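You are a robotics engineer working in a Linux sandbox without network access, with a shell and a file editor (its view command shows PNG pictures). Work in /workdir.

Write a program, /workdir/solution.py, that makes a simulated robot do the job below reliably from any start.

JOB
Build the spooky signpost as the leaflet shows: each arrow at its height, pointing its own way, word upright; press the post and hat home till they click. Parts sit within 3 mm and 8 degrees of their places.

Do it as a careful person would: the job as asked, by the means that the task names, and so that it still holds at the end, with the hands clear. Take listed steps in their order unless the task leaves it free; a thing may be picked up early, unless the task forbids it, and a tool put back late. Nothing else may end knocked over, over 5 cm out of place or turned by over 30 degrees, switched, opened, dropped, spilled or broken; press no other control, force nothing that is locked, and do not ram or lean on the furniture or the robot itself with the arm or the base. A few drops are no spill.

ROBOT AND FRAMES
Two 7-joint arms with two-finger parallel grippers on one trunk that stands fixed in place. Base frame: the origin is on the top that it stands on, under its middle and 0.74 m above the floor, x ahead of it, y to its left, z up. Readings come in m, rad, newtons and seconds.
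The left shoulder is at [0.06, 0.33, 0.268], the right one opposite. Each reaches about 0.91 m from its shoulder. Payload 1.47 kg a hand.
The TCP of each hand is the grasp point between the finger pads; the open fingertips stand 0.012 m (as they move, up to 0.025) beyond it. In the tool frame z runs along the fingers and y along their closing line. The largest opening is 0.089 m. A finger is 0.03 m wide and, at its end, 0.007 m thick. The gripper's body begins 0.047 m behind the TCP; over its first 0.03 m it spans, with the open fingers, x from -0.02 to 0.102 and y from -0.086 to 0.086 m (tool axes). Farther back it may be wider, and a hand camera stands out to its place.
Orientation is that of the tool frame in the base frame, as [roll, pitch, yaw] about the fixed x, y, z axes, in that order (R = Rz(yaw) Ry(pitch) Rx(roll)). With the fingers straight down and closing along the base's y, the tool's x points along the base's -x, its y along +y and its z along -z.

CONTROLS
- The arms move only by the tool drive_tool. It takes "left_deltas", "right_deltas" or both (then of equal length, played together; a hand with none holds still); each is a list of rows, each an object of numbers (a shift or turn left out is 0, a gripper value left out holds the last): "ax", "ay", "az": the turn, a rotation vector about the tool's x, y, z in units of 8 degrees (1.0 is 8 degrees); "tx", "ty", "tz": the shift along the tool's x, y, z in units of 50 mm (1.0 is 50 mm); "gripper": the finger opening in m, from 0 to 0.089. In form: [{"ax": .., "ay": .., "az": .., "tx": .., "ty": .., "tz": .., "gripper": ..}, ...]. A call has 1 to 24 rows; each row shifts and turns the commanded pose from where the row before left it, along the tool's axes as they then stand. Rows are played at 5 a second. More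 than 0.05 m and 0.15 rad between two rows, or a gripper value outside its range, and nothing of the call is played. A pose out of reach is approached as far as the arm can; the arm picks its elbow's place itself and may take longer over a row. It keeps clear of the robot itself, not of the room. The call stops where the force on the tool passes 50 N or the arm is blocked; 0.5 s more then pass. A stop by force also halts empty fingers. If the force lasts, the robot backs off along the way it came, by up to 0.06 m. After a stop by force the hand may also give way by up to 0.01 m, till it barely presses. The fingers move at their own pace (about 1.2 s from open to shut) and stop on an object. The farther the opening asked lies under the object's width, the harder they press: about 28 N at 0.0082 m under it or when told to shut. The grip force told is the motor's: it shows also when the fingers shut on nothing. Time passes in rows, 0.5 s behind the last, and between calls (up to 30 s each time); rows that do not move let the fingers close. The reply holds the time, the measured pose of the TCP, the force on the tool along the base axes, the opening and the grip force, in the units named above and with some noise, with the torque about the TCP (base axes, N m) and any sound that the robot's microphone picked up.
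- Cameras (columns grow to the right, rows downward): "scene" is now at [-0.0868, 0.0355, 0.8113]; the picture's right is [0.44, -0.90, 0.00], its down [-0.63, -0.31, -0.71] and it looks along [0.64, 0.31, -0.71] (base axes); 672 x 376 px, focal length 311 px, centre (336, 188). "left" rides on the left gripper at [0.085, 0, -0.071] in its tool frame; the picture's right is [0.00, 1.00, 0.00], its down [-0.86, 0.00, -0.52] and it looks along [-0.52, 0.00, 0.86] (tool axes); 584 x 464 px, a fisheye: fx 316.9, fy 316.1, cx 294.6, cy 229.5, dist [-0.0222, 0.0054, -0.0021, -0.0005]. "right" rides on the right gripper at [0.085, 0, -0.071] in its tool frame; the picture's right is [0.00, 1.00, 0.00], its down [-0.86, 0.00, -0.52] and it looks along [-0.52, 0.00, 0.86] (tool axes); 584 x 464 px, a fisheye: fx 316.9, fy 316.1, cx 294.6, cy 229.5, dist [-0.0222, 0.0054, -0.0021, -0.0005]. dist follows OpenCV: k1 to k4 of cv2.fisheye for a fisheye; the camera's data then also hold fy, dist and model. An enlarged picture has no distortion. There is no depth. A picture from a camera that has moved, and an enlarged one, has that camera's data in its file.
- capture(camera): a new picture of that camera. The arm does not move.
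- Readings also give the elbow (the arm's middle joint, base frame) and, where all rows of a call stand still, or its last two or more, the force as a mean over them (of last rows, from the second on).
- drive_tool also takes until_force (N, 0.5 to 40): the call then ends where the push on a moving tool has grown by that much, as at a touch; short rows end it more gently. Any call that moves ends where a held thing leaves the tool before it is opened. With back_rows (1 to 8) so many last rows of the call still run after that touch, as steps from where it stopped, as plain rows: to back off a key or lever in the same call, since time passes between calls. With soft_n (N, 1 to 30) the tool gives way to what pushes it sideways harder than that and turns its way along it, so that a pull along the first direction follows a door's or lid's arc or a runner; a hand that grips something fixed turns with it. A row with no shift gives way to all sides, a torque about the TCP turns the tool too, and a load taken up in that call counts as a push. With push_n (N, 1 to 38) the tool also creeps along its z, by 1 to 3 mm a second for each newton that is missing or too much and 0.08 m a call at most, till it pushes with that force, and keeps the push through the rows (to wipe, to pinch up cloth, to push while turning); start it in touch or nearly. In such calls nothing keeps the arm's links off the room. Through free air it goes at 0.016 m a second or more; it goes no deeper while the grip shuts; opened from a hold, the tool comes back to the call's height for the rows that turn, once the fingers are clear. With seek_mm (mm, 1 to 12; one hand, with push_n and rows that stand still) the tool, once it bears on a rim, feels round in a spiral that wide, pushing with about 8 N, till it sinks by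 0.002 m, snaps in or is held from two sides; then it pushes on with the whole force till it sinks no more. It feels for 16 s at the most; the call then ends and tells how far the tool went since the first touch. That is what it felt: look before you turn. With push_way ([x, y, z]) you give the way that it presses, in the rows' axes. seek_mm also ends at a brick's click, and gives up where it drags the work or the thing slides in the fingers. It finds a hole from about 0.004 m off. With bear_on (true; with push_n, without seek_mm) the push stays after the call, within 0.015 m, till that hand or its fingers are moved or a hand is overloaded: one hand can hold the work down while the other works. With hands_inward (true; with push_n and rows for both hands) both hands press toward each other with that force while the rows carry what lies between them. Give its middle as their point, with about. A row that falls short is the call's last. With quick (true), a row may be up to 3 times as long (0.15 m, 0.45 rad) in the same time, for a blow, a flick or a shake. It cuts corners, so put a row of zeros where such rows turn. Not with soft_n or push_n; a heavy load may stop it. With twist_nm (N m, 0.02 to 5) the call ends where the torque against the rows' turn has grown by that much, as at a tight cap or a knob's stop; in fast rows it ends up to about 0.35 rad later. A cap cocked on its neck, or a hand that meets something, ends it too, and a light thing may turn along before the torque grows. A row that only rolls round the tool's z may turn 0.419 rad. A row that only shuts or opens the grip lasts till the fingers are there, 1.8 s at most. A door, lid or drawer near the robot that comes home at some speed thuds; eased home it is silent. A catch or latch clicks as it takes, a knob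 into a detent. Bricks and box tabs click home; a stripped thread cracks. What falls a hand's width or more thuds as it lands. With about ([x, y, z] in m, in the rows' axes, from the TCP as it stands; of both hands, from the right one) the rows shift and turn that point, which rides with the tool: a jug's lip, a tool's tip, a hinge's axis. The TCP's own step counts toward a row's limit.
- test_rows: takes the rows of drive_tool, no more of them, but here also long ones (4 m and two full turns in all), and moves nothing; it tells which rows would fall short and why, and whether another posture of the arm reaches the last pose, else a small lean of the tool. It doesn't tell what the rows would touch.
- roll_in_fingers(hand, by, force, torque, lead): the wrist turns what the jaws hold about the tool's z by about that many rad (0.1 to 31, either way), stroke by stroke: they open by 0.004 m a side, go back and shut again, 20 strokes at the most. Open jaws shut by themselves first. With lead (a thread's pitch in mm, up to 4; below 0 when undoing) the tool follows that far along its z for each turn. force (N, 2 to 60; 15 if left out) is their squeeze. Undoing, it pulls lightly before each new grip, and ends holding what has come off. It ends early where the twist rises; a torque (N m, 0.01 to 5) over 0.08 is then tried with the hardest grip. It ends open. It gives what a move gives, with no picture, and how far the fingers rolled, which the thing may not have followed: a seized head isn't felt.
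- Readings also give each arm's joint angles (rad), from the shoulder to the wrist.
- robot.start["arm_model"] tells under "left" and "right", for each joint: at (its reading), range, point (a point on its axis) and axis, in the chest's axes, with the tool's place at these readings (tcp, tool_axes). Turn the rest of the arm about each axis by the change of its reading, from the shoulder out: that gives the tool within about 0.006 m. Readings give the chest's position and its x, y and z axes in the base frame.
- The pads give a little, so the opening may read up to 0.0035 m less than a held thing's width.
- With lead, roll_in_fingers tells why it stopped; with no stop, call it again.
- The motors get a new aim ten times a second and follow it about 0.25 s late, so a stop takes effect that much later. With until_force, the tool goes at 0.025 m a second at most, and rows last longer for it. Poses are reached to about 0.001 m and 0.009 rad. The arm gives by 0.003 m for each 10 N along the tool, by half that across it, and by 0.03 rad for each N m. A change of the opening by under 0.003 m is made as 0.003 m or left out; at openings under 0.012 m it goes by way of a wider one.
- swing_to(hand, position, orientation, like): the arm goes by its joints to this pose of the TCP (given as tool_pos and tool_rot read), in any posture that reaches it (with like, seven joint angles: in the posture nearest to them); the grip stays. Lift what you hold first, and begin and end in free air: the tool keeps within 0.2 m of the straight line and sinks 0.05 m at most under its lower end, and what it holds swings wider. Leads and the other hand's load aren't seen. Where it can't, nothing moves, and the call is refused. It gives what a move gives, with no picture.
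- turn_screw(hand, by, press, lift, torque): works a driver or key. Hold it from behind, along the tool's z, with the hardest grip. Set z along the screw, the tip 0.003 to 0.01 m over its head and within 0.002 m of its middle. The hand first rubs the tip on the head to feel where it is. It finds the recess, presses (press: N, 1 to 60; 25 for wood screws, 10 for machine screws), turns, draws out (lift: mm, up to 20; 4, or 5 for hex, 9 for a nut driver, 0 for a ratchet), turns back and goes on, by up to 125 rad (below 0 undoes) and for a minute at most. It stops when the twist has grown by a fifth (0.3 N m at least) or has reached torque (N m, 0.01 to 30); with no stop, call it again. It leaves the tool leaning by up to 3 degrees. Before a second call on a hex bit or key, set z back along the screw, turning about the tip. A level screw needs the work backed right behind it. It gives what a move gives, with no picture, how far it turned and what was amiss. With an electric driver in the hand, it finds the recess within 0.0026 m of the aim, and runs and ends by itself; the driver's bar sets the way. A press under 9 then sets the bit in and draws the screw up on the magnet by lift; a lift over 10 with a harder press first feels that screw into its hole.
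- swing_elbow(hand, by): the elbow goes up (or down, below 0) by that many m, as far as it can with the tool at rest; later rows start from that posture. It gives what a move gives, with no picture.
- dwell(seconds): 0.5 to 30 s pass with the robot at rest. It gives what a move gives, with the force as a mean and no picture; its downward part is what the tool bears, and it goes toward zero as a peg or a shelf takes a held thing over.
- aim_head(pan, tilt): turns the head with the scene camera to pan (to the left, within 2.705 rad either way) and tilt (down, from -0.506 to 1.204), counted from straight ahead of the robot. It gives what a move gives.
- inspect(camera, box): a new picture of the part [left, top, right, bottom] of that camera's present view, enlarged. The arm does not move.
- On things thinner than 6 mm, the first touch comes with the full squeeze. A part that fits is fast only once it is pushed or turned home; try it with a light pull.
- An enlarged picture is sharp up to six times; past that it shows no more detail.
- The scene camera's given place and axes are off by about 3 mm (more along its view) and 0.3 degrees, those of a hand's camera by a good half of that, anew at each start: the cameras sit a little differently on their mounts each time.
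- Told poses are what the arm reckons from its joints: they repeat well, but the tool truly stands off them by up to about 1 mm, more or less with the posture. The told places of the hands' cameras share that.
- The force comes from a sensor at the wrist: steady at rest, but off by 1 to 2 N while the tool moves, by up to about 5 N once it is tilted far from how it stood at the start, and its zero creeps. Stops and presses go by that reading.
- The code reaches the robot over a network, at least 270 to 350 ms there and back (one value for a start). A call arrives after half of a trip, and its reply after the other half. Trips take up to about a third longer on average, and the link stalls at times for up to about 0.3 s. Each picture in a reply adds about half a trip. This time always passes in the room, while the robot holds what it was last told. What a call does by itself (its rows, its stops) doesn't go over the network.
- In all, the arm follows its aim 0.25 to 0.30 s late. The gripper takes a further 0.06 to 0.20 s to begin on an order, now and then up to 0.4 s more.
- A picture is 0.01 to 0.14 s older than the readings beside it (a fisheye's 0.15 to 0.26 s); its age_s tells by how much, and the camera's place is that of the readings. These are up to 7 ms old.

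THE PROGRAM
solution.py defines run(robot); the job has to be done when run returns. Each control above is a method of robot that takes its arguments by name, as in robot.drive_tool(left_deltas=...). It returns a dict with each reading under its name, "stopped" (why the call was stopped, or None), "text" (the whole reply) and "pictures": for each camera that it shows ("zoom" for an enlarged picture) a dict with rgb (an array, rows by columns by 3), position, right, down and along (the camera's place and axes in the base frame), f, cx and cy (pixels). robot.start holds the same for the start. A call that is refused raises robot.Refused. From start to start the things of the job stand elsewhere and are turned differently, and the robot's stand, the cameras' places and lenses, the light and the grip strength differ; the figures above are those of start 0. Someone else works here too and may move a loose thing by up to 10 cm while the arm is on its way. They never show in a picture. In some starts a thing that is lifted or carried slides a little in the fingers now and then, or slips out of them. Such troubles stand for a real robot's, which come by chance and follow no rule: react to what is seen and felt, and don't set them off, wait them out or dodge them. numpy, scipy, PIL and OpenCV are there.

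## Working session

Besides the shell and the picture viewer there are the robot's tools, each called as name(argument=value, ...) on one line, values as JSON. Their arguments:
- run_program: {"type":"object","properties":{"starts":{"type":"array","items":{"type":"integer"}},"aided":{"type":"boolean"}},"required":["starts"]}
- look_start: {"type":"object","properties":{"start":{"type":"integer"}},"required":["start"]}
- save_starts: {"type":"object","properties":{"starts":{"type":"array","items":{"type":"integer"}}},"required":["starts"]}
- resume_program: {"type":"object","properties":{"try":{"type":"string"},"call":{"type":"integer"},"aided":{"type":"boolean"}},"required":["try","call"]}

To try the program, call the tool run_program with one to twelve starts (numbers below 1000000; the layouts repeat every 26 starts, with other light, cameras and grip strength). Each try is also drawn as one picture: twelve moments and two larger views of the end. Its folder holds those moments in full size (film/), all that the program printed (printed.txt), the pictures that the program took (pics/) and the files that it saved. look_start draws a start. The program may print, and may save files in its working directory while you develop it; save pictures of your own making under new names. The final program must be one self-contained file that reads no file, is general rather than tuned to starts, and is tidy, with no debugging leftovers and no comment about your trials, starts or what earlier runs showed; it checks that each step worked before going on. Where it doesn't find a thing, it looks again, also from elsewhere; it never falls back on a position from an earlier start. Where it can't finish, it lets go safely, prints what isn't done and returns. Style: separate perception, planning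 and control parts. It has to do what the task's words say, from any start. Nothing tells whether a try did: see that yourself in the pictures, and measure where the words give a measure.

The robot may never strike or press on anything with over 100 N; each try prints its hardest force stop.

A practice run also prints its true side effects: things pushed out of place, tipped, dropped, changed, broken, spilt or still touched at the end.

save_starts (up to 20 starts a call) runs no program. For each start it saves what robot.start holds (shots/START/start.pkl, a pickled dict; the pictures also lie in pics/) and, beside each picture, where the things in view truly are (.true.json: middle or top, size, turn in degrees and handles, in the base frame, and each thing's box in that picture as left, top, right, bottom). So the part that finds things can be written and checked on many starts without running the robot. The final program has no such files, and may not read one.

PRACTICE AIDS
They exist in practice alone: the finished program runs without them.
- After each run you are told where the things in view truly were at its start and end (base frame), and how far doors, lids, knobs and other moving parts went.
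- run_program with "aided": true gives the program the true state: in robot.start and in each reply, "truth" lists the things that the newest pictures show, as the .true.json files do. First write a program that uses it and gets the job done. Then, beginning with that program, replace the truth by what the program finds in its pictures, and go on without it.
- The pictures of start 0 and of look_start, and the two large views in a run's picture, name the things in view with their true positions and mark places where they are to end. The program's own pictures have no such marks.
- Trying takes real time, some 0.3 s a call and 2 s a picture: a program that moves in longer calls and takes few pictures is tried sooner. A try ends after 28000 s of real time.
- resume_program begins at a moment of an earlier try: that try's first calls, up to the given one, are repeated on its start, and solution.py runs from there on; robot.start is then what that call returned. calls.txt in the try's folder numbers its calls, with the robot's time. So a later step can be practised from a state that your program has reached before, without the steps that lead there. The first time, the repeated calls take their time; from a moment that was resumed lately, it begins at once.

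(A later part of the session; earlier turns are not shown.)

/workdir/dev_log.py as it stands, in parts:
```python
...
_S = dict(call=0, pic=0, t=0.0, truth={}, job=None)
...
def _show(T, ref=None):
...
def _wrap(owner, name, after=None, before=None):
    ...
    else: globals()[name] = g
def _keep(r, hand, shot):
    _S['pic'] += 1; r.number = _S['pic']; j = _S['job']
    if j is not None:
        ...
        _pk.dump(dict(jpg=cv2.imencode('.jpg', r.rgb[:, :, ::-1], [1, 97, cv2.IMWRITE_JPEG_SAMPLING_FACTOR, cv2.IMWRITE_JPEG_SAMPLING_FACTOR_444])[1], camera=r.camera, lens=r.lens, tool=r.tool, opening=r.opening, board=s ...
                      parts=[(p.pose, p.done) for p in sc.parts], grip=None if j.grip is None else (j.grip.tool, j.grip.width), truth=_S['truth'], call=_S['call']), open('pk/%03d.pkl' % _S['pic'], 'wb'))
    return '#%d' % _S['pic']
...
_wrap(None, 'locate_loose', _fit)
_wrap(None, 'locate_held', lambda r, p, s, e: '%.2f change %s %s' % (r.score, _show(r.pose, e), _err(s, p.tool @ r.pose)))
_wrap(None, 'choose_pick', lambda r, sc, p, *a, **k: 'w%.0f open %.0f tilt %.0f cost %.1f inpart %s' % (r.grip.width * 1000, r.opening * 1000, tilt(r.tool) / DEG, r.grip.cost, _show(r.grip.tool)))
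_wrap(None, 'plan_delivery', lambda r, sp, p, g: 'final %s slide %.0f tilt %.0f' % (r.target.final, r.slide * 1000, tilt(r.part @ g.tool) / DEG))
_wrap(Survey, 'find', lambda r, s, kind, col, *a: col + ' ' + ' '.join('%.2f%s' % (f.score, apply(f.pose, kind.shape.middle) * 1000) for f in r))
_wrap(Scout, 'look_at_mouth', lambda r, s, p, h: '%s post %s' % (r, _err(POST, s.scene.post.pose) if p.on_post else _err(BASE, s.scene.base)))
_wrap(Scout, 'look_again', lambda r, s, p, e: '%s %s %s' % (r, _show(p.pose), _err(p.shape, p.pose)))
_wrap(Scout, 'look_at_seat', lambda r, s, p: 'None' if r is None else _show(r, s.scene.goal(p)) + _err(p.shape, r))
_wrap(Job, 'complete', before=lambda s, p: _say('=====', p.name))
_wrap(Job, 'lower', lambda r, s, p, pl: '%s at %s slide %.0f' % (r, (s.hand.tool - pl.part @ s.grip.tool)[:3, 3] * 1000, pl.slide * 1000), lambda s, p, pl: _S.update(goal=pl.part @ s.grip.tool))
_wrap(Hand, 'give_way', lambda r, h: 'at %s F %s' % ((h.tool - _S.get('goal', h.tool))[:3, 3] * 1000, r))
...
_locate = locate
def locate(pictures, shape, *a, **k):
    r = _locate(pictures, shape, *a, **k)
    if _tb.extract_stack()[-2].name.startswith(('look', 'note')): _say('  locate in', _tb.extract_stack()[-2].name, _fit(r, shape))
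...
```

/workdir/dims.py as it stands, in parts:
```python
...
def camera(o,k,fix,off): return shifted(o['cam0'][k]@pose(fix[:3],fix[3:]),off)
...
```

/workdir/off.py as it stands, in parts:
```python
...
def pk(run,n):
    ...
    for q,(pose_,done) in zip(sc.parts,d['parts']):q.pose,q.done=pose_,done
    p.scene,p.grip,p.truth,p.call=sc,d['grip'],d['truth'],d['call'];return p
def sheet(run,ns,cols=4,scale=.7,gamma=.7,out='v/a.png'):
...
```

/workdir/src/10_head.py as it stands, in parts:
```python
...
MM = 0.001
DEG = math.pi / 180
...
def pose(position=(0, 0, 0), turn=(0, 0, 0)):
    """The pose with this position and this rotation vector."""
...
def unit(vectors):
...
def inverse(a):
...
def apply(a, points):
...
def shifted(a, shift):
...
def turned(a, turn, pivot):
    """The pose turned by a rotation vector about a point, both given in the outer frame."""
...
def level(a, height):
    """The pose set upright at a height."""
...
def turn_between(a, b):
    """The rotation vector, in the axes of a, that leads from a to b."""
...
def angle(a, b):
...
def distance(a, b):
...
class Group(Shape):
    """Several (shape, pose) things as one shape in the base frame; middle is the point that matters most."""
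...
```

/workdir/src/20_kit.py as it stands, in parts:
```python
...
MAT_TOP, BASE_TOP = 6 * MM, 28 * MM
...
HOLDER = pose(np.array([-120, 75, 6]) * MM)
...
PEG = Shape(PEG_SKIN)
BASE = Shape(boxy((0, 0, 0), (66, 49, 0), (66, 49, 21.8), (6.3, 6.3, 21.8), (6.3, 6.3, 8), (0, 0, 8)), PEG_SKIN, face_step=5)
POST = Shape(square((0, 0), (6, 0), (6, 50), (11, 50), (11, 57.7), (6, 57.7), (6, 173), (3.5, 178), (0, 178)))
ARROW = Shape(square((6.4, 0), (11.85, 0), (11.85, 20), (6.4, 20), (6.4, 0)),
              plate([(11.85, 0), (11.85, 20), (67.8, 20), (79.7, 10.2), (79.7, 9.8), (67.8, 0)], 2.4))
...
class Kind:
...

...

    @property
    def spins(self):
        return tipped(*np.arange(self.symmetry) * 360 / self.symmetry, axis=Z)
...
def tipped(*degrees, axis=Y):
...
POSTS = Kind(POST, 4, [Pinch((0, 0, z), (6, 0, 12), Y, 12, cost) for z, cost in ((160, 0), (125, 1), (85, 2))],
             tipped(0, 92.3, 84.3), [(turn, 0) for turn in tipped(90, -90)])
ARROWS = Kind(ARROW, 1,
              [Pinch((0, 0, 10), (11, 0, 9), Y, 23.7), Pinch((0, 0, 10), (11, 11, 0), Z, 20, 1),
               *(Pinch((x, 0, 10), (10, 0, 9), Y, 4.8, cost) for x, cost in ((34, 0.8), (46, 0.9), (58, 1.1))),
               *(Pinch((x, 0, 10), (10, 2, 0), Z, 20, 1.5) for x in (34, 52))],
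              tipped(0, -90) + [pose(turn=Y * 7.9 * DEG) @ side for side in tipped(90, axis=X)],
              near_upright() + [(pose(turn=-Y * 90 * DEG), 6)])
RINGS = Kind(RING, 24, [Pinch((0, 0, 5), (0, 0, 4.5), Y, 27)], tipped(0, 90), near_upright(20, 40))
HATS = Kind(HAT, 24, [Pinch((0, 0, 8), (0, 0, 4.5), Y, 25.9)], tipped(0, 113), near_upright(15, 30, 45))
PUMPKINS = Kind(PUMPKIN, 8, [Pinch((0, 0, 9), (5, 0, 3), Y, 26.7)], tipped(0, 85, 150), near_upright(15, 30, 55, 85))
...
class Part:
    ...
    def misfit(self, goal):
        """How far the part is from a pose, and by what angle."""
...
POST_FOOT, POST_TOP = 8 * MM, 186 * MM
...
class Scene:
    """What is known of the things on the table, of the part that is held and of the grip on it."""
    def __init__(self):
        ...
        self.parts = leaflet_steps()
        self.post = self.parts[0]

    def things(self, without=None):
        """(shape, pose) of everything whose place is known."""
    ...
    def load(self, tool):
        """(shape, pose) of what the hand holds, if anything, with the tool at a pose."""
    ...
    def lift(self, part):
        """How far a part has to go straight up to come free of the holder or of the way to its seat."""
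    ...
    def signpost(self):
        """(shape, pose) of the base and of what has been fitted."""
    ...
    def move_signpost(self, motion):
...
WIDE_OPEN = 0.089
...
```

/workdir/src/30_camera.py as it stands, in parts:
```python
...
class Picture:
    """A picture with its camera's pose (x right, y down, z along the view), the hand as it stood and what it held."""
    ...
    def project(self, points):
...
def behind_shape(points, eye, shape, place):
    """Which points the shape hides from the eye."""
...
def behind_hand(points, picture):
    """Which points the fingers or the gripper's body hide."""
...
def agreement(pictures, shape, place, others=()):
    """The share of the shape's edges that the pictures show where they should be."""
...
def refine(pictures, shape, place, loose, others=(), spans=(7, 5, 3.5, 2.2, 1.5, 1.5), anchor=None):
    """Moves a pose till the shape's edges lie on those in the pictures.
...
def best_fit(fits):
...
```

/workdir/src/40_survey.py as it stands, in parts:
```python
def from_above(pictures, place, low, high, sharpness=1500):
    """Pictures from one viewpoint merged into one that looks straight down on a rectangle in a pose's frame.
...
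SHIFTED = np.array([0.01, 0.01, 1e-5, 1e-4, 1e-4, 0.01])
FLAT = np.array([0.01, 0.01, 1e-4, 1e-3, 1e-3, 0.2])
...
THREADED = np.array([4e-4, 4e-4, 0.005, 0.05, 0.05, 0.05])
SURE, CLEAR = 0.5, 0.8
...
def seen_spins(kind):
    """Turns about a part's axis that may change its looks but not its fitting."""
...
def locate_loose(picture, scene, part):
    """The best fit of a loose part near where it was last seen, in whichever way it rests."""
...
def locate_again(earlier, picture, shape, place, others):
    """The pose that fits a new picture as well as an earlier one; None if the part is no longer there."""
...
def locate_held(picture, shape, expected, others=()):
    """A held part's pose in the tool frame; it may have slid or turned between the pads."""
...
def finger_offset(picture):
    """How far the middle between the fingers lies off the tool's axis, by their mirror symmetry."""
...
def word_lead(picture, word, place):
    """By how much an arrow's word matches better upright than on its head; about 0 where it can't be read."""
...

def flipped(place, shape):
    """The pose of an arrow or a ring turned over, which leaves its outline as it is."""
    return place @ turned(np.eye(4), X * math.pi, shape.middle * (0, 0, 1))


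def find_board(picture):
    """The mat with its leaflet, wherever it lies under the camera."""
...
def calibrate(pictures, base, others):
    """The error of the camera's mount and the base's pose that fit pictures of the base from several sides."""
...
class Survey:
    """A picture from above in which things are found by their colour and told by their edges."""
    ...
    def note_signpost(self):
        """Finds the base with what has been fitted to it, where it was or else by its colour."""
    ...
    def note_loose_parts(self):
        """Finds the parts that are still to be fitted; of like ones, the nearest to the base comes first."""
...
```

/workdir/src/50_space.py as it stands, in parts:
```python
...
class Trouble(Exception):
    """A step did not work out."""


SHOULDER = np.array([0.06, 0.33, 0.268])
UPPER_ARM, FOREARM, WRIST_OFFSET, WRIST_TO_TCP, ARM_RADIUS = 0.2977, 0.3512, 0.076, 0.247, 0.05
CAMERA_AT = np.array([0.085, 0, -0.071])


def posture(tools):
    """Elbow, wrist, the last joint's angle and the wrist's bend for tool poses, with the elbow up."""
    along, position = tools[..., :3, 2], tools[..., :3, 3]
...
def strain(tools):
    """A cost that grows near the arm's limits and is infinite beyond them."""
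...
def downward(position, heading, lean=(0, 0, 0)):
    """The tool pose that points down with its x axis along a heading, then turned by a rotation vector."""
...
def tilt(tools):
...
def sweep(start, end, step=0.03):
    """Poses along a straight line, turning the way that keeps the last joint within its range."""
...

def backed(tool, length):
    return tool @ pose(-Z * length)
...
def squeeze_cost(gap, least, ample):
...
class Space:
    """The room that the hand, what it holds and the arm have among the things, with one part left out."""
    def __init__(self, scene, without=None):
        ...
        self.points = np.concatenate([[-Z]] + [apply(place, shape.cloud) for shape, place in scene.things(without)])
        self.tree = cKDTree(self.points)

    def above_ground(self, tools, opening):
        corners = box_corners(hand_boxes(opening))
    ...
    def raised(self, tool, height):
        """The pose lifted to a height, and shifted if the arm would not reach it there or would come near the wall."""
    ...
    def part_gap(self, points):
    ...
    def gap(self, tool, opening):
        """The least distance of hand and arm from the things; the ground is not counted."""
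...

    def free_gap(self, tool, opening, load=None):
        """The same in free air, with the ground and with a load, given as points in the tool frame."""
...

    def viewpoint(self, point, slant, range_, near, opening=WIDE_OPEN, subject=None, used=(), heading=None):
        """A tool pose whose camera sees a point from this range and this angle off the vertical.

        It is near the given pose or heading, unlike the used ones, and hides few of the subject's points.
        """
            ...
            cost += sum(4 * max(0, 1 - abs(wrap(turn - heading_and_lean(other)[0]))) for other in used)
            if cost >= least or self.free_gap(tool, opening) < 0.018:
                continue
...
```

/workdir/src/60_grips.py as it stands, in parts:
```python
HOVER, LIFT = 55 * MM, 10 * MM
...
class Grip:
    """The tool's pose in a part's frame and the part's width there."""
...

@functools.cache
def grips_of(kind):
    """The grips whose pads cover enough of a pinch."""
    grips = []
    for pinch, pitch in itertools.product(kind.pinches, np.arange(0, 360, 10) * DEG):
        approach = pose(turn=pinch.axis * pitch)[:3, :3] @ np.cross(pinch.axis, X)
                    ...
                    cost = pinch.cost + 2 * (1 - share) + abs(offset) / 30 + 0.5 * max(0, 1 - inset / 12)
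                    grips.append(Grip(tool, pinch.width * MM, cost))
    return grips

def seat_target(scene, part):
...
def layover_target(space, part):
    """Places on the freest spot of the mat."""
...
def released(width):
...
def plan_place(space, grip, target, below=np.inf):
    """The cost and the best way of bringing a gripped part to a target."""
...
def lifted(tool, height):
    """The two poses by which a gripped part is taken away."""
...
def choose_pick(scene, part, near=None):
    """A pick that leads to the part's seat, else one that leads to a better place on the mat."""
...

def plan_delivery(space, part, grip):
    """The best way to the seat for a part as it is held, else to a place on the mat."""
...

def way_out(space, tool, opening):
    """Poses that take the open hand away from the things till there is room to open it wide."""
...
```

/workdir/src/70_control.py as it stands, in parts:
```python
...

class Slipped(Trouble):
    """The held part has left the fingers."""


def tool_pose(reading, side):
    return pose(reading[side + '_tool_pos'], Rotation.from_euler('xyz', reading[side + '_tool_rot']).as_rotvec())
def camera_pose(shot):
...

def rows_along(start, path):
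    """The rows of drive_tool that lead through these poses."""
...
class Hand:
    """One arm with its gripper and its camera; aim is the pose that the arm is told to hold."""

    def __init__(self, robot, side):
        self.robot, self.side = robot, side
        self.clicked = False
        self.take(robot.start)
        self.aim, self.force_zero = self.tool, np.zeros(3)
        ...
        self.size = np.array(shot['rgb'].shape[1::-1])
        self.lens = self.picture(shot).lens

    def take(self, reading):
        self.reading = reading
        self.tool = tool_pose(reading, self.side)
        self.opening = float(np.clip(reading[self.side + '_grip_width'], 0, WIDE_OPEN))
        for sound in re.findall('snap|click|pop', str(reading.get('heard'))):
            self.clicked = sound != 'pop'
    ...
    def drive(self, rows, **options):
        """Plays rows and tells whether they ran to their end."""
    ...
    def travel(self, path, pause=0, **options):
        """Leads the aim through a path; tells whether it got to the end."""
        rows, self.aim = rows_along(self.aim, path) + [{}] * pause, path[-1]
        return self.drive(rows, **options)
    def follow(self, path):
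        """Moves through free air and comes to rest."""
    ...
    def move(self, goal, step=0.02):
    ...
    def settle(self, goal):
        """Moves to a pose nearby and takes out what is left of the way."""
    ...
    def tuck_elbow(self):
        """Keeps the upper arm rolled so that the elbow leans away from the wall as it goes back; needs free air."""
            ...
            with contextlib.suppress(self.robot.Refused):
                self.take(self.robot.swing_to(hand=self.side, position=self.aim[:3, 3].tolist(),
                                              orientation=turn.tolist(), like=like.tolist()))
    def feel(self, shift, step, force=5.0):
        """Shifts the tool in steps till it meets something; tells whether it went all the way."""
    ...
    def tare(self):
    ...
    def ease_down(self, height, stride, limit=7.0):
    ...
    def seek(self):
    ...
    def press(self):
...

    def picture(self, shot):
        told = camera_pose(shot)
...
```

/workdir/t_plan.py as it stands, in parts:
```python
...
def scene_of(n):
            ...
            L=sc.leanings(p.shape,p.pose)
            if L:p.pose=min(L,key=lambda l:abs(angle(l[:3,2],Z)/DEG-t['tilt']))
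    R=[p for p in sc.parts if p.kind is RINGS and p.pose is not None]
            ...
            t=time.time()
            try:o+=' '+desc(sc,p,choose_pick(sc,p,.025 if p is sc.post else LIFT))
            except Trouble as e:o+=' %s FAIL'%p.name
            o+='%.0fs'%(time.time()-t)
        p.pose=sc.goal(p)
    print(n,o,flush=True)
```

```bash
cd /workdir && python - <<'E'
def sub(f,a,b,n=1):
    s=open(f).read(); assert s.count(a)>=1,(f,a); open(f,'w').write(s.replace(a,b) if n==0 else s.replace(a,b,n))
sub('src/40_survey.py','''def flipped(place, shape):
    """The pose of an arrow or a ring turned over, which leaves its outline as it is."""
    return place @ turned(np.eye(4), X * math.pi, shape.middle * (0, 0, 1))
''','''def flipped(arrow):
    """The pose of an arrow turned over, which leaves its outline as it is."""
    return arrow @ turned(np.eye(4), X * math.pi, ARROW.middle)
''')
S='src/50_space.py'
sub(S,'''    """A step did not work out."""
''','''    """A step did not work out."""


class Slipped(Trouble):
    """The held part has left the fingers."""


class Hopeless(Trouble):
    """A step did not work out, and trying again would not help."""
''')
sub(S,'''        self.tree = cKDTree(self.points)
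''','''        self.tree = cKDTree(self.points)
        self.load = [apply(place, shape.cloud[::3]) for shape, place in scene.load(np.eye(4))]
''')
s=open(S).read()
a=s.index("    def free_gap(");b=s.index("    def viewpoint(")
s=s[:a]+'''    def free_gap(self, tool, opening):
        """The same in free air, with the ground and with what the hand holds."""
        return min(self.gap(tool, opening), self.above_ground(tool, opening),
                   *(self.part_gap(apply(tool, points)) for points in self.load))

    def courses(self, start, end):
        """Lists of stops from start to end, the better ones first; a load stays low for as long as it can."""
        if self.load and end[2, 3] > start[2, 3] + 0.05:
            way = (end - start)[:3, 3] * (1, 1, 0)
            for short, rise in itertools.product(np.arange(0.06, np.linalg.norm(way) - 0.02, 0.025), (0, 0.03)):
                low = shifted(end, start[:3, 3] - end[:3, 3] + way - short * unit(way) + Z * rise)
                if np.isfinite(strain(low)):
                    yield [start, shifted(start, Z * rise), low, self.raised(low, end[2, 3]), end]
        yield [start, end]
        lowest = min(start[2, 3], end[2, 3])
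        for height in np.arange(lowest + 0.02, max(lowest, 0.42) + 0.03, 0.04):
            yield [start, self.raised(start, height), self.raised(end, height), end]

    def route(self, start, end, opening):
        """Poses that lead from start to end through free air."""
        wanted = min(0.02, *(self.free_gap(tool, opening) - MM for tool in (start, end)))
        best, best_spare = None, -0.012
        for stops in self.courses(start, end):
            spare = np.inf
            for tool in stops[2:-1] + sweep_through(stops, 0.015):
                near_end = min(distance(tool, start), distance(tool, end))
                spare = min(spare, self.free_gap(tool, opening) - min(0.02, wanted + near_end / 8))
                if spare <= best_spare:
                    break
            if spare > best_spare:
                best, best_spare = stops, spare
            if spare >= 0:
                break
        if best is None:
            raise Trouble('there is no clear way')
        return sweep_through(best, 0.02 if self.load else 0.03)

'''+s[b:]
open(S,'w').write(s)
sub(S,'''def backed(tool''','''def sweep_through(stops, step):
    return [tool for a, b in zip(stops, stops[1:]) for tool in sweep(a, b, step)]


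def backed(tool''')
sub(S,'''opening=WIDE_OPEN, subject=None, used=(), heading=None):''','''opening, subject=None, face=None, used=(), heading=None):''')
sub(S,'''It is near the given pose or heading, unlike the used ones, and hides few of the subject's points.''','''It is near the given pose or heading and unlike the used ones. Few of the subject's points are hidden from it,
        and it does not see a face with the given normal edge on.''')
sub(S,'''            if cost >= least or''','''            if face is not None:
                cost += 12 * max(0, 0.35 - abs(tool[:3, :3] @ sight @ face))
            if cost >= least or''')
G='src/60_grips.py'
sub(G,'''    """The grips whose pads cover enough of a pinch."""
    grips = []
''','''    """The grips whose pads cover enough of a pinch and leave the camera a view of the part's lower end."""
    grips = []
    socket = kind.shape.cloud[np.linalg.norm(kind.shape.cloud, axis=1) < 20 * MM][::10]
''')
sub(G,'''                    grips.append(Grip(tool, pinch.width * MM, cost))
''','''                    if behind_hand(socket, hand_view(tool, pinch.width * MM)).mean() < 0.5:
                        grips.append(Grip(tool, pinch.width * MM, cost))
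''')
sub(G,'''@functools.cache
def grips_of''','''def hand_view(tool, opening):
    """A stand-in for the picture that the hand would take."""
    return Picture(None, tool @ pose(CAMERA_AT), None, tool, opening)


@functools.cache
def grips_of''')
s=open(G).read()
a=s.index("def plan_delivery");b=s.index("def way_out")
s=s[:a]+'''def plan_delivery(scene, to_seat):
    """The best way to the seat for the held part, if that is asked for and there is one, else to a place on the mat."""
    space = Space(scene)
    place = plan_place(space, scene.grip, seat_target(scene, scene.held))[1] if to_seat else None
    place = place or plan_place(space, scene.grip, layover_target(space, scene.held))[1]
    if place is None:
        raise Trouble('there is no way to put it down')
    return place


def standoff(scene, place):
    """A tool pose near the start of the way down, from which the camera sees past the held part to where it goes."""
    space, width = Space(scene), scene.grip.width
    mouth = apply(place.part, [(x, y, place.target.entry - z) for x in (-6 * MM, 6 * MM) for y in (-6 * MM, 6 * MM)
                               for z in (0, 8 * MM)])

    def cost(tool):
        view = hand_view(tool, width)
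        hidden = behind_hand(mouth, view) | behind_shape(mouth, view.eye, *scene.load(tool)[0])
        return 4 * hidden.mean() + strain(tool) + squeeze_cost(space.free_gap(tool, width), 6 * MM, 18 * MM)
    above = shifted(place.part @ scene.grip.tool, Z * (place.target.entry + 22 * MM))
    shifts = [np.zeros(3)] + [turn[:3, 0] * size * MM for turn in tipped(*range(0, 360, 45), axis=Z) for size in (15, 30)]
    return min((shifted(above, shift) for shift in shifts), key=lambda tool: cost(tool) + distance(tool, above) / 0.06)


'''+s[b:]
open(G,'w').write(s)
C='src/70_control.py'
sub(C,'''class Slipped(Trouble):
    """The held part has left the fingers."""


''','')
sub(C,'''    """One arm with its gripper and its camera; aim is the pose that the arm is told to hold."""

    def __init__(self, robot, side):
        self.robot, self.side = robot, side
        self.clicked = False
''','''    """One arm with its gripper and its camera.

    tool        where the middle between the fingers is; it lies off the TCP as told by finger_error
    aim         the pose that the arm is told to hold
    clicked     whether a catch has been heard to take
    """

    def __init__(self, robot, side):
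        self.robot, self.side = robot, side
        self.clicked, self.finger_error = False, np.eye(4)
''')
sub(C,'''        self.tool = tool_pose(reading, self.side)
        self.opening = float(np.clip(reading[self.side + '_grip_width'], 0, WIDE_OPEN))
        for sound''','''        self.tool = tool_pose(reading, self.side) @ self.finger_error
        self.opening = float(np.clip(reading[self.side + '_grip_width'], 0, WIDE_OPEN))
        self.listen(reading)

    def listen(self, reading):
        for sound''')
sub(C,'''    @property
    def height''','''    def told(self, tool):
        """A pose as the robot would tell it."""
        return tool @ inverse(self.finger_error)

    def correct_fingers(self, offset):
        correction = pose(Y * offset)
        self.finger_error, self.tool, self.aim = self.finger_error @ correction, self.tool @ correction, self.aim @ correction

    @property
    def height''')
sub(C,"rows_along(self.aim, path) + [{}] * pause","rows_along(self.told(self.aim), [*map(self.told, path)]) + [{}] * pause")
sub(C,"position=self.aim[:3, 3].tolist()","position=self.told(self.aim)[:3, 3].tolist()")
s=open(C).read()
a=s.index("    def picture(self")
s=s[:a]+'''    def picture(self, reply, name):
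        shot = reply['pictures'][name]
        self.listen(reply)
        self.tool = camera_pose(shot) @ inverse(self.told_mount) @ self.finger_error
        return Picture(np.asarray(shot['rgb']), camera_pose(shot) @ self.mount_error, lens_of(shot), self.tool, self.opening)

    def capture(self):
        return self.picture(self.robot.capture(camera=self.side), self.side)

    def zoom(self, points, border=0.0):
        """An enlarged picture of these points, with a border in metres."""
        view = Picture(None, self.told(self.tool) @ self.told_mount @ self.mount_error, self.lens)
        pixels = view.project(points)
        low, high = pixels.min(0), pixels.max(0)
        half = (high - low).max() / 2 + border * self.lens['f'] / np.linalg.norm(np.mean(points, 0) - view.eye)
        half = np.clip(half, 49, 170)
        middle = np.clip((low + high) / 2, half, self.size - half)
        box = [int(value) for value in (*(middle - half), *(middle + half))]
        return self.picture(self.robot.inspect(camera=self.side, box=box), 'zoom')
'''
s=s.replace("self.lens = self.picture(shot).lens","self.lens = lens_of(shot)").replace('''def rows_along(''','''def lens_of(shot):
    return {key: shot[key] for key in ('f', 'fy', 'cx', 'cy', 'dist') if key in shot}


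def rows_along(''')
open(C,'w').write(s)
E
cat > src/80_job.py <<'E'


# ========================================================================================= the job

LOOKOUTS = ((0.47, 0.35, 0.46), (0.5, 0.15, 0.46), (0.45, 0.5, 0.46))
OUTLOOKS = ((0, -0.07), (0.15, -0.08), (-0.17, -0.1), (-0.05, -0.17), (-0.3, 0.1), (0.1, 0))
PARKING = np.array([0.36, -0.36, 0.33])
ATTEMPTS = 12


class Scout:
    """Takes the hand's camera to where it sees what is asked for and keeps the scene up to date."""

    def __init__(self, hand, scene):
        self.hand, self.scene = hand, scene

    def go(self, tool):
        """Takes the hand to a pose through free air, minding the elbow on the way."""
        hand, space = self.hand, Space(self.scene)
        path = space.route(hand.tool, tool, hand.opening)
        for first in range(0, len(path), 12):
            if space.free_gap(hand.tool, hand.opening) > 15 * MM:
                hand.tuck_elbow()
            hand.follow(path[first:first + 12])

    def zoom(self, points, border=0.0):
        picture = self.hand.zoom(points, border)
        picture.load = self.scene.load(picture.tool)
        return picture

    def view(self, points, slant, range_, border, without=None, **wishes):
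        """An enlarged picture of these points from a good viewpoint."""
        middle = (points.min(0) + points.max(0)) / 2
        self.go(Space(self.scene, without).viewpoint(middle, slant, range_, self.hand.tool, self.hand.opening, **wishes))
        return self.zoom(points, border)

    def find_kit(self):
        """Finds the mat, what lies on it and how the camera and the fingers sit on the hand."""
        scene, hand = self.scene, self.hand
        for eye in LOOKOUTS:
            tool = downward((0, 0, 0), 110 * DEG) @ pose(turn=Y * 15 * DEG)
            tool = shifted(tool, eye - apply(tool, CAMERA_AT))
            hand.follow(sweep_through([hand.tool, shifted(hand.tool, Z * max(0, 0.33 - hand.height)), tool], 0.03))
            board = find_board(hand.capture())
            if board.score > SURE:
                break
        else:
            raise Hopeless('the kit is not to be seen')
        scene.board = level(board.pose, 0)
        scene.post.pose = scene.board @ HOLDER
        self.search(lambda: scene.base is not None and self.calibrate_camera(), 'the base')
        hand.set_opening(20 * MM)
        hand.correct_fingers(finger_offset(hand.zoom(apply(hand.tool, [(0.016, 0, 0)]), 32 * MM)))
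        hand.set_opening(WIDE_OPEN)

    def calibrate_camera(self):
        """Looks at the base from all sides; tells whether the pictures agree."""
        scene, hand = self.scene, self.hand
        pictures = [self.view(apply(scene.base, BASE.cloud), 22 * DEG, 0.2, 8 * MM, heading=heading * DEG)
                    for heading in (-110, -20, 70, 140)]
        error, base = calibrate(pictures, scene.base, scene.others())
        if base.score < 0.4:
            scene.base = None
            return False
        hand.mount_error = error
        ways = [level(base.pose, MAT_TOP) @ turn for turn in tipped(0, 180, axis=Z)]
        scene.base = max(ways, key=lambda way: agreement(pictures, PEG, way, scene.others()))
        return True

    def search(self, found, name):
        """Surveys the table from one place after the other till found() holds."""
        for outlook in OUTLOOKS:
            try:
                self.survey(outlook)
                if found():
                    return
            except Slipped:
                raise
            except Trouble as trouble:
                print(f'Looking for {name}: {trouble}.')
        raise Hopeless(f'{name} is not to be seen')

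    def survey(self, outlook):
        """Looks down on the table round a spot of the mat and notes where the base and the loose parts are."""
        scene, hand, spot = self.scene, self.hand, np.r_[outlook, 0]
        heading = math.atan2(-scene.board[1, 1], -scene.board[0, 1])
        self.go(Space(scene).viewpoint(apply(scene.board, spot), 8 * DEG, 0.42, hand.tool, hand.opening, heading=heading))
        corners = np.array([(-0.11, -0.11, 0), (0.11, -0.11, 0), (0.11, 0.11, 0), (-0.11, 0.11, 0)])
        pictures = [hand.capture()] + [self.zoom(apply(scene.board, spot + (u, v, 0) + corners))
                                       for u in (-0.2, 0, 0.2) for v in (0.1, -0.1)]
        survey = Survey(from_above(pictures, scene.board, spot[:2] - (0.33, 0.21), spot[:2] + (0.33, 0.21)), scene)
        survey.note_signpost()
        survey.note_loose_parts()

    def look_closely(self, part):
        """A picture that confirms how a loose part lies; it is searched for if it is not where it was."""
        used = []
        for _ in range(4):
            if part.pose is None:
                self.search(lambda: part.pose is not None, 'it')
            points = apply(part.pose, part.shape.cloud)
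            picture = self.view(points, 35 * DEG, 0.12 + 0.85 * np.max(part.shape.high - part.shape.low), 12 * MM, part,
                                subject=points[::len(points) // 40], face=part.word and part.pose[:3, 1], used=used)
            used.append(self.hand.tool)
            fit = locate_loose(picture, self.scene, part)
            part.pose = fit.pose if fit.score > SURE else None
            if part.pose is None:
                continue
            lead = word_lead(picture, part.word, part.pose) if part.word else 1
            if abs(lead) > 0.08:
                part.pose = part.pose if lead > 0 else flipped(part.pose)
                return picture
        raise Trouble('it is not seen well enough')

    def look_again(self, part, earlier):
        """Refines a part's pose with a new picture."""
        picture = self.zoom(apply(part.pose, part.shape.cloud), 12 * MM)
        part.pose = locate_again(earlier, picture, part.shape, part.pose, self.scene.things(part))
        if part.pose is None:
            raise Trouble('it is no longer where it was')

    def look_at_load(self):
        """Measures how the held part sits in the fingers; gives its pose if it is seen well."""
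        hand, scene = self.hand, self.scene
        hand.drive([{}])
        if hand.opening < scene.grip.width - 4 * MM:
            raise Slipped('it is no longer in the fingers')
        shape, expected = scene.load(np.eye(4))[0]
        fit = locate_held(hand.zoom(apply(hand.tool @ expected, shape.cloud), 10 * MM), shape, expected, scene.things())
        if fit.score < SURE:
            return None
        scene.grip = Grip(inverse(fit.pose), hand.opening)
        return hand.tool @ fit.pose

    def look_at_mouth(self, part):
        """Corrects the signpost's place by the spot that a held part goes to; tells whether it was seen."""
        scene = self.scene
        mouth = apply(scene.goal(part), Z * part.entry)
        size = 25 * MM if part.on_post else 60 * MM
        picture = self.zoom(mouth + np.array([-Z, Z * 0.2]) * size * part.on_post, size)
        fit = locate(picture, Group(scene.signpost(), mouth), [np.eye(4)], 8 * MM, SHIFTED, scene.others())
        if fit.score < SURE:
            return False
        scene.move_signpost(fit.pose)
        if part.on_post:
            fit = refine([picture], POST, scene.post.pose, SHIFTED * (1, 1, 1, 1, 1, 0.01), scene.things(scene.post),
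                         spans=(3.5, 2.2, 1.5, 1.5))
            if fit.score > SURE:
                scene.move_signpost(fit.pose @ inverse(scene.post.pose))
        return True

    def look_at_signpost(self, part, used=()):
        """Corrects the signpost's place from the side; it is searched for if it is not where it was."""
        scene = self.scene
        for _ in range(3):
            subject = apply(scene.goal(part), part.shape.cloud)
            points = np.concatenate([apply(scene.base, BASE.cloud), [apply(scene.base, Z * (POST_TOP + 0.03))]])
            picture = self.view(points, 55 * DEG, 0.3, 5 * MM, part, subject=subject[::len(subject) // 40], used=used)
            group = Group(scene.signpost(), apply(scene.base, Z * 0.06))
            fit = locate(picture, group, [np.eye(4)], 15 * MM, FLAT, scene.others())
            if fit.score > 0.45:
                scene.move_signpost(level(fit.pose, 0))
                return picture
            used = [*used, self.hand.tool]
            self.survey(OUTLOOKS[0])
        raise Trouble('the signpost is not seen well enough')

    def look_at_seat(self, part):
        """The part's pose if it is seen on its seat or on the way down to it."""
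        scene, used = self.scene, []
        for _ in range(2):
            whole = self.look_at_signpost(part, used)
            goal, others = scene.goal(part), scene.things(part)
            close = self.zoom(apply(goal, part.shape.cloud), 12 * MM)
            fit = locate(close, part.shape, [goal @ spin for spin in seen_spins(part.kind)], 0, THREADED, others)
            if fit.score < 0.6:
                guesses = [shifted(goal, Z * height) for height in np.arange(2 * MM, part.entry + 5 * MM, 2 * MM)]
                fit = best_fit([fit, locate(whole, part.shape, guesses, 2 * MM, THREADED, others)])
            if fit.score > SURE:
                return fit.pose
            used.append(self.hand.tool)
        return None


class Job:
    """Fetches, fits and checks the parts in the leaflet's order."""

    def __init__(self, robot):
        self.robot, self.scene = robot, Scene()
        self.hand = Hand(robot, 'left')
        self.scout = Scout(self.hand, self.scene)

    def build(self):
        scene, step = self.scene, 'the kit'
        try:
            self.park_right_arm()
            self.hand.set_opening(WIDE_OPEN)
            self.scout.find_kit()
            for part in [*scene.parts, scene.pumpkin]:
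                step = f'the {part.name}'
                self.complete(part)
        except (Trouble, self.robot.Refused) as trouble:
            print(f'Giving up on {step}: {trouble}.')
        self.leave()
        missing = [part.name for part in scene.parts if not part.done]
        print('Not done: ' + ', '.join(missing) + '.' if missing else 'The signpost is built.')

    def park_right_arm(self):
        right = Hand(self.robot, 'right')
        up = shifted(right.tool, Z * max(0, PARKING[2] - right.height))
        stops = [*np.linspace(right.tool[:3, 3], up[:3, 3], 6), *np.linspace(up[:3, 3], PARKING, 18)]
        right.travel([shifted(up, stop - up[:3, 3]) for stop in stops])

    def complete(self, part):
        """Brings a part onto its seat, or makes sure that it still is there, trying anew when a step fails."""
        scene = self.scene
        perhaps_home, part.done, self.hand.clicked = part.done, False, False
        for _ in range(ATTEMPTS):
            try:
                if scene.held is None:
                    self.clear_hand()
                    if perhaps_home and self.check(part):
                        return
                    perhaps_home = False
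                    self.grasp(part)
                perhaps_home = True
                perhaps_home = self.fit(part)
            except Hopeless:
                raise
            except Trouble as trouble:
                print(f'The {part.name}: {trouble}.')
                if isinstance(trouble, Slipped):
                    scene.held = part.pose = None
        raise Hopeless('too many attempts have failed')

    def clear_hand(self):
        """Draws the empty hand away from the things and opens it wide."""
        path = way_out(Space(self.scene), self.hand.tool, self.hand.opening)
        if path:
            self.hand.follow(path)
        self.hand.set_opening(WIDE_OPEN)

    def check(self, part):
        """Looks whether the part is home."""
        part.pose = self.scout.look_at_seat(part)
        if part.pose is not None:
            offset, turn = part.misfit(self.scene.goal(part))
            part.done = offset < 2.5 * MM and turn < 6 * DEG and self.hand.clicked >= part.clicks
        return part.done

    def grasp(self, part):
        """Finds a part and grips it."""
        hand, scene = self.hand, self.scene
        earlier = self.scout.look_closely(part)
        pick = choose_pick(scene, part)
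        self.scout.go(backed(pick.tool, HOVER))
        self.scout.look_again(part, earlier)
        pick = choose_pick(scene, part, near=pick.tool)
        hand.set_opening(pick.opening)
        self.scout.go(backed(pick.tool, HOVER))
        hand.settle(backed(pick.tool, HOVER))
        reached = hand.feel(pick.tool[:3, 2] * (HOVER - 2 * MM), 5 * MM)
        if reached:
            hand.settle(pick.tool)
            hand.set_opening(pick.grip.width - 9 * MM)
        if not reached or abs(hand.opening - pick.grip.width) > 3.5 * MM:
            hand.set_opening(pick.opening)
            hand.move(backed(pick.tool, HOVER))
            raise Trouble('the fingers did not get hold of it' if reached else 'something is in the way of the fingers')
        missed = apply(inverse(pick.tool), hand.tool[:3, 3]) * (1, 0, 1)
        scene.held, scene.grip = part, Grip(pick.grip.tool @ pose(missed), hand.opening)

    def fit(self, part):
        """Takes the gripped part to its seat and tells so, or puts it down where it can be gripped better."""
        hand, scene = self.hand, self.scene
        if part.pose is not None and part.clicks and distance(part.pose, scene.goal(part)) < part.entry - 3 * MM:
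            hand.tare()
            hand.press()
            self.let_go(scene.goal(part))
            return True
        if part.pose is not None:
            up, away = lifted(hand.tool, scene.lift(part))
            part.pose = None
            hand.follow(sweep(hand.tool, up, 10 * MM) + sweep(up, away, 15 * MM))
        seen = self.scout.look_at_load() is not None
        for attempt in range(10):
            place = plan_delivery(scene, to_seat=seen and attempt < 7)
            self.scout.go(standoff(scene, place))
            planned = place.part @ scene.grip.tool
            seen = self.scout.look_at_load() is not None
            if place.target.final and not (seen and self.aim_at_seat(place)):
                continue
            goal = place.part @ scene.grip.tool
            if distance(goal, planned) < 4 * MM and np.linalg.norm(turn_between(goal, planned)) < 3 * DEG and self.lower(place):
                self.let_go(shifted(place.part, Z * place.slide))
                return place.target.final
        raise Trouble('it could not be put down')

    def aim_at_seat(self, place):
        """Corrects a place by what is seen of the signpost; tells whether it was about where it should be."""
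        scene, before = self.scene, self.scene.base
        if not self.scout.look_at_mouth(scene.held):
            self.scout.look_at_signpost(scene.held)
            return False
        place.part = scene.base @ inverse(before) @ place.part
        return True

    def lower(self, place):
        """Lowers the held part, pressing it home if it is one that clicks; tells whether it can be let go."""
        hand, part, goal, entry = self.hand, self.scene.held, place.part @ self.scene.grip.tool, place.target.entry
        start = shifted(goal, Z * (entry + 14 * MM))
        hand.move(start)
        hand.settle(shifted(goal, Z * (entry + 4 * MM)))
        hand.tare()
        end = goal[2, 3] + place.slide
        if hand.ease_down(max(end, goal[2, 3] + entry - 12 * MM), 4 * MM):
            hand.ease_down(end, 25 * MM)
        if not place.target.final:
            return True
        depth = min(10 * MM, entry / 2)
        if hand.height > goal[2, 3] + entry - depth and part.kind is not ARROWS and not hand.clicked:
            hand.seek()
        if not hand.clicked and not self.has_entered(place, depth):
            hand.move(shifted(hand.tool, Z * (start[2, 3] - hand.height)), 5 * MM)
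            return False
        if part.clicks:
            hand.press()
        return True

    def has_entered(self, place, depth):
        """Looks whether the held part is in line with its seat and at least so deep in."""
        seen = self.scout.look_at_load()
        held = self.scene.load(self.hand.tool)[0][1] if seen is None else seen
        offset = apply(inverse(place.part), held[:3, 3])
        return np.linalg.norm(offset[:2]) < 4.5 * MM and offset[2] < place.target.entry - depth

    def let_go(self, place):
        scene = self.scene
        self.hand.set_opening(released(scene.grip.width))
        scene.held.pose, scene.held = place, None

    def leave(self):
        """Puts down what is still held and takes the hand up and away."""
        hand, scene = self.hand, self.scene
        try:
            if scene.held is not None:
                with contextlib.suppress(Trouble):
                    self.scout.go(standoff(scene, plan_delivery(scene, to_seat=False)))
                    hand.feel(-Z * hand.height, 5 * MM)
                self.let_go(None)
            if scene.board is not None:
                self.clear_hand()
                self.scout.go(Space(scene).raised(hand.tool, 0.3))
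        except (Trouble, self.robot.Refused) as trouble:
            print(f'The hand could not be taken away: {trouble}.')


def run(robot):
    Job(robot).build()
E
python - <<'E'
def sub(f,a,b,n=1):
    s=open(f).read(); assert s.count(a)>=1,(f,a); open(f,'w').write(s.replace(a,b) if n==0 else s.replace(a,b,n))
sub('/workdir/src/20_kit.py',"self.post = self.parts[0]","self.post, self.pumpkin = self.parts[:2]")
D='/workdir/dev_log.py'
sub(D,"def _keep(r, hand, shot):","def _keep(r, hand, *shot):")
sub(D,"grip=None if j.grip is None else (j.grip.tool, j.grip.width)","grip=None if sc.held is None else (sc.grip.tool, sc.grip.width), held=None if sc.held is None else sc.parts.index(sc.held)")
sub(D,"lambda r, p, s, e: '%.2f change","lambda r, p, s, e, *o: '%.2f change")
sub(D,"lambda r, sp, p, g: 'final %s slide %.0f tilt %.0f' % (r.target.final, r.slide * 1000, tilt(r.part @ g.tool) / DEG))","lambda r, sc, **k: 'final %s slide %.0f tilt %.0f' % (r.target.final, r.slide * 1000, tilt(r.part @ sc.grip.tool) / DEG))")
sub(D,"lambda r, s, p, h: '%s post %s'","lambda r, s, p: '%s post %s'")
sub(D,"lambda r, s, p, e: '%s %s %s' % (r, _show(p.pose)","lambda r, s, p, e: '%s %s' % (_show(p.pose)")
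sub(D,"""lambda r, s, p, pl: '%s at %s slide %.0f' % (r, (s.hand.tool - pl.part @ s.grip.tool)[:3, 3] * 1000, pl.slide * 1000), lambda s, p, pl: _S.update(goal=pl.part @ s.grip.tool))""","""lambda r, s, pl: '%s at %s slide %.0f' % (r, (s.hand.tool - pl.part @ s.scene.grip.tool)[:3, 3] * 1000, pl.slide * 1000), lambda s, pl: _S.update(goal=pl.part @ s.scene.grip.tool))
_wrap(None, 'word_lead', lambda r, *a: '%.2f' % r)
_wrap(None, 'finger_offset', lambda r, *a: '%.2f' % (r * 1000))
_wrap(Space, 'route', lambda r, s, a, b, o: 'n %d load %d top %.0f rises at %.0f from end' % (len(r), len(s.load), max(t[2, 3] for t in r) * 1000, next((np.linalg.norm((t - b)[:2, 3]) * 1000 for t in r if t[2, 3] > a[2, 3] + 0.04), -1)))""")
sub(D,"def locate(pictures, shape, *a, **k):\n    r = _locate(pictures, shape","def locate(picture, shape, *a, **k):\n    r = _locate(picture, shape")
O='/workdir/off.py'
sub(O,"    p.scene,p.grip,p.truth,p.call=","    if d.get('held') is not None: sc.held,sc.grip=sc.parts[d['held']],Grip(*d['grip'])\n    p.scene,p.grip,p.truth,p.call=")
T='/workdir/t_plan.py'
sub(T,"choose_pick(sc,p,.025 if p is sc.post else LIFT)","choose_pick(sc,p)")
sub(T,"            if L:p.pose=min(L,key=lambda l:abs(angle(l[:3,2],Z)/DEG-t['tilt']))","            p.pose=min(L,key=lambda l:abs(angle(l[:3,2],Z)/DEG-t['tilt'])/3+apply(l,p.shape.middle)[2]*1000)")
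sub(T,"        p.pose=sc.goal(p)","        p.pose=sc.goal(p);p.done=True")
E
./build.sh dev_log.py && (python t_survey.py > /tmp/a.txt 2>&1 & python - <<'E'
from off import *
import time
for k,n in ((POSTS,'post'),(ARROWS,'arrow'),(RINGS,'ring'),(HATS,'hat'),(PUMPKINS,'pump')):
    t=time.time();g=grips_of(k);print(n,len(g),'%.1f'%(time.time()-t))
g=grips_of(ARROWS)
import collections
print(collections.Counter((round(a.width*1000),round(apply(a.tool,Z*.018)[0]*100),int(np.sign(round(a.tool[0,0],2)))) for a in g if a.tool[2,2]<-0.99))
E
wait); cut -c1-260 /tmp/a.txt | grep -v board
```

```text
post 3722 0.7
arrow 17216 5.2
ring 1760 0.3
hat 1760 0.3
pump 1756 0.2
Counter({(5, 5, -1): 38, (5, 4, -1): 28, (5, 6, -1): 26, (5, 3, -1): 19, (24, -1, -1): 17, (24, 1, -1): 17, (24, 1, 1): 17, (24, -1, 1): 17, (5, 2, -1): 12, (5, 7, -1): 12, (24, 0, -1): 7, (24, 0, 1): 7})
     gre 0.90 e1.4 t1/0 pur 0.78 e1.0 t0/0 ora 0.84 e1.3 t0/0 yel 0.94 e1.3 t0/0 bla 0.84 e1.2 t0/0 whi 0.76 e2.1 t0/0 tan 0.87 e1.3 t1/0 tan 0.83 e2.1 t1/0 tan 0.83 e3.8 t21/21 | 5.1 0.1 0.2 2.2
     gre 0.82 e1.3 t0/0 pur 0.79 e0.9 t0/0 ora 0.70 e1.1 t0/0 yel 0.77 e0.7 t0/0 bla 0.89 e0.9 t0/0 whi 0.61 e1.3 t0/0 tan 0.90 e5.3 t19/20 tan 0.88 e1.6 t0/0 tan 0.88 e3.2 t25/26 | 3.0 0.1 0.2 11.8
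     gre 0.79 e4.2 t2/5 pur 0.83 e0.4 t0/0 ora 0.84 e2.1 t0/0 yel 0.88 e2.0 t0/0 bla 0.86 e0.2 t0/0 whi 0.62 e4.9 t2/0 tan 0.88 e2.1 t0/0 tan 0.88 e1.9 t1/0 tan 0.86 e2.0 t1/0 | 3.0 0.1 0.2 12.3
     gre 0.83 e0.9 t0/0 pur 0.75 e1.4 t0/0 ora 0.81 e8.4 t11/10 yel 0.85 e1.7 t1/0 bla 0.77 e1.3 t0/0 whi 0.68 e3.8 t2/0 tan 0.91 e1.5 t1/0 tan 0.83 e1.3 t0/0 tan 0.76 e1.3 t0/0 | 3.1 0.1 0.2 5.3
     gre 0.71 e4.9 t2/10 pur 0.85 e1.7 t0/0 ora 0.88 e1.0 t0/0 yel 0.87 e0.9 t1/0 bla 0.92 e1.3 t0/0 whi 0.68 e2.2 t0/0 tan 0.92 e0.9 t0/0 tan 0.92 e1.8 t2/0 tan 0.86 e4.9 t18/19 | 3.0 0.1 0.2 5.4
     gre 0.85 e2.0 t0/0 pur 0.87 e2.1 t0/0 ora 0.91 e2.3 t0/0 yel 0.85 e2.3 t1/0 bla 0.90 e2.0 t0/0 whi 0.84 e2.1 t1/0 tan 0.91 e4.0 t20/21 tan 0.87 e2.5 t1/0 tan 0.82 e3.9 t18/19 | 3.0 0.1 0.2 4.2
     gre 0.87 e0.4 t1/0 pur 0.86 e1.6 t0/0 ora 0.78 e0.5 t0/0 yel 0.86 e1.4 t0/0 bla 0.88 e1.7 t0/0 whi 0.66 e1.0 t0/0 tan 0.85 e0.8 t1/0 tan 0.82 e0.2 t0/0 tan 0.74 e0.8 t0/0 | 3.1 0.2 0.2 3.7
     gre 0.88 e2.4 t1/0 pur 0.85 e1.4 t0/0 ora 0.88 e1.5 t0/0 yel 0.83 e2.0 t0/0 bla 0.86 e2.0 t0/0 whi 0.79 e2.8 t0/0 tan 0.77 e4.5 t16/16 tan 0.76 e1.6 t1/0 tan 0.72 e4.7 t7/15 | 3.3 0.2 0.2 4.5
     gre 0.88 e1.5 t0/0 pur 0.83 e1.9 t0/0 ora 0.75 e1.4 t0/0 yel 0.95 e2.3 t0/0 bla 0.78 e5.2 t12/13 whi 0.86 e1.5 t1/0 tan 0.99 e1.7 t2/0 tan 0.83 e2.1 t0/0 tan 0.81 e193.6 t109/16 | 3.2 0.2 0.2 5.2
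     gre 0.90 e1.6 t0/0 pur 0.87 e1.1 t0/0 ora 0.95 e0.6 t0/0 yel 0.96 e0.9 t0/0 bla 0.82 e3.6 t11/12 whi 0.83 e1.3 t0/0 tan 0.92 e0.7 t1/0 tan 0.82 e1.0 t1/0 tan 0.73 e1.1 t0/0 | 3.0 0.1 0.2 2.0
     gre 0.81 e2.3 t0/0 pur 0.87 e1.3 t0/0 ora 0.88 e2.2 t9/9 yel 0.88 e2.0 t0/0 bla 0.84 e2.0 t14/15 whi 0.81 e2.3 t0/0 tan 0.91 e2.0 t1/0 tan 0.79 e1.9 t1/0 tan 0.79 e1.7 t1/0 | 3.0 0.2 0.2 6.0
     gre 0.76 e1.5 t0/0 pur 0.84 e2.8 t0/0 ora 0.76 e2.3 t0/0 yel 0.97 e1.7 t0/0 bla 0.95 e2.8 t0/0 whi 0.75 e1.5 t0/0 tan 0.97 e1.7 t2/0 tan 0.89 e2.4 t1/0 tan 0.75 e2.2 t1/0 | 3.4 0.2 0.2 3.7
```

```bash
cd /workdir && sed -i 's/^montage(ims,4,.v\/a.png.,.48)/montage(ims,min(4,len(ims)),"v\/a.png",.48 if len(ims)>2 else 1)/' t_survey.py && python t_survey.py 43 | cut -c1-250
```

```text
43 board [ 0.82  0.26 -0.02] ypr [0.3 0.  0. ] 0.73 base 0.88 [-0.18 -0.1   6.  ] ypr [ 0.3  -0.06  0.13] 0.81 err [-0.13 -0.25 -0.13] ypr [-0.02 -0.07 -0.01]
     gre 0.90 e1.6 t0/0 pur 0.87 e1.1 t0/0 ora 0.95 e0.6 t0/0 yel 0.96 e0.9 t0/0 bla 0.82 e3.6 t11/12 whi 0.83 e1.3 t0/0 tan 0.92 e0.7 t1/0 tan 0.82 e1.0 t1/0 tan 0.73 e1.1 t0/0 | 3.5 0.2 0.2 2.4
```

View /workdir/v/a.png

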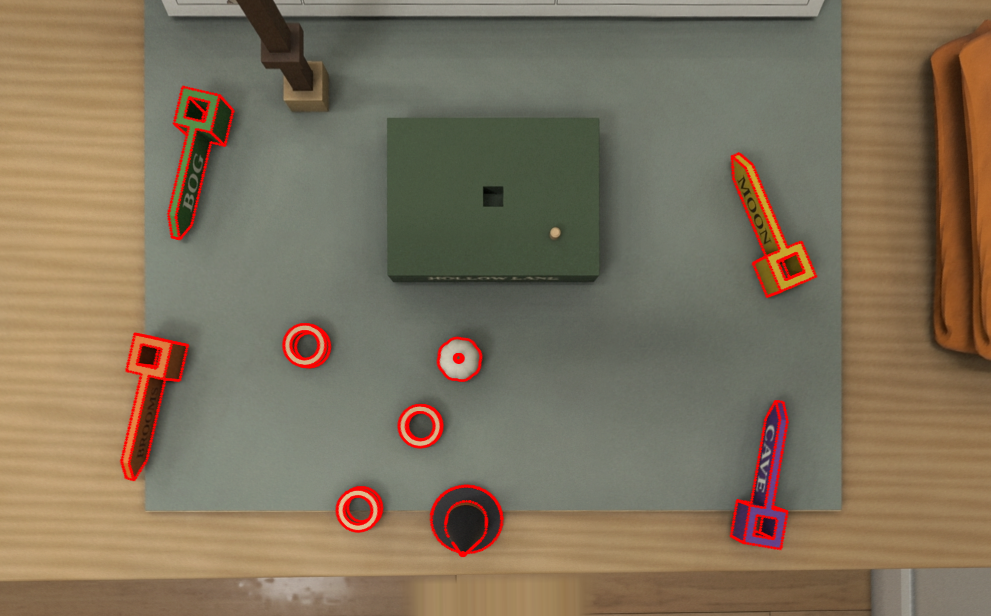

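```bash
cd /workdir && python t_survey.py 42 | cut -c1-250 | tail -1
```

```text
     gre 0.88 e1.5 t0/0 pur 0.83 e1.9 t0/0 ora 0.75 e1.4 t0/0 yel 0.95 e2.3 t0/0 bla 0.78 e5.2 t12/13 whi 0.86 e1.5 t1/0 tan 0.99 e1.7 t2/0 tan 0.83 e2.1 t0/0 tan 0.81 e193.6 t109/16 | 3.5 0.2 0.2 5.4
```

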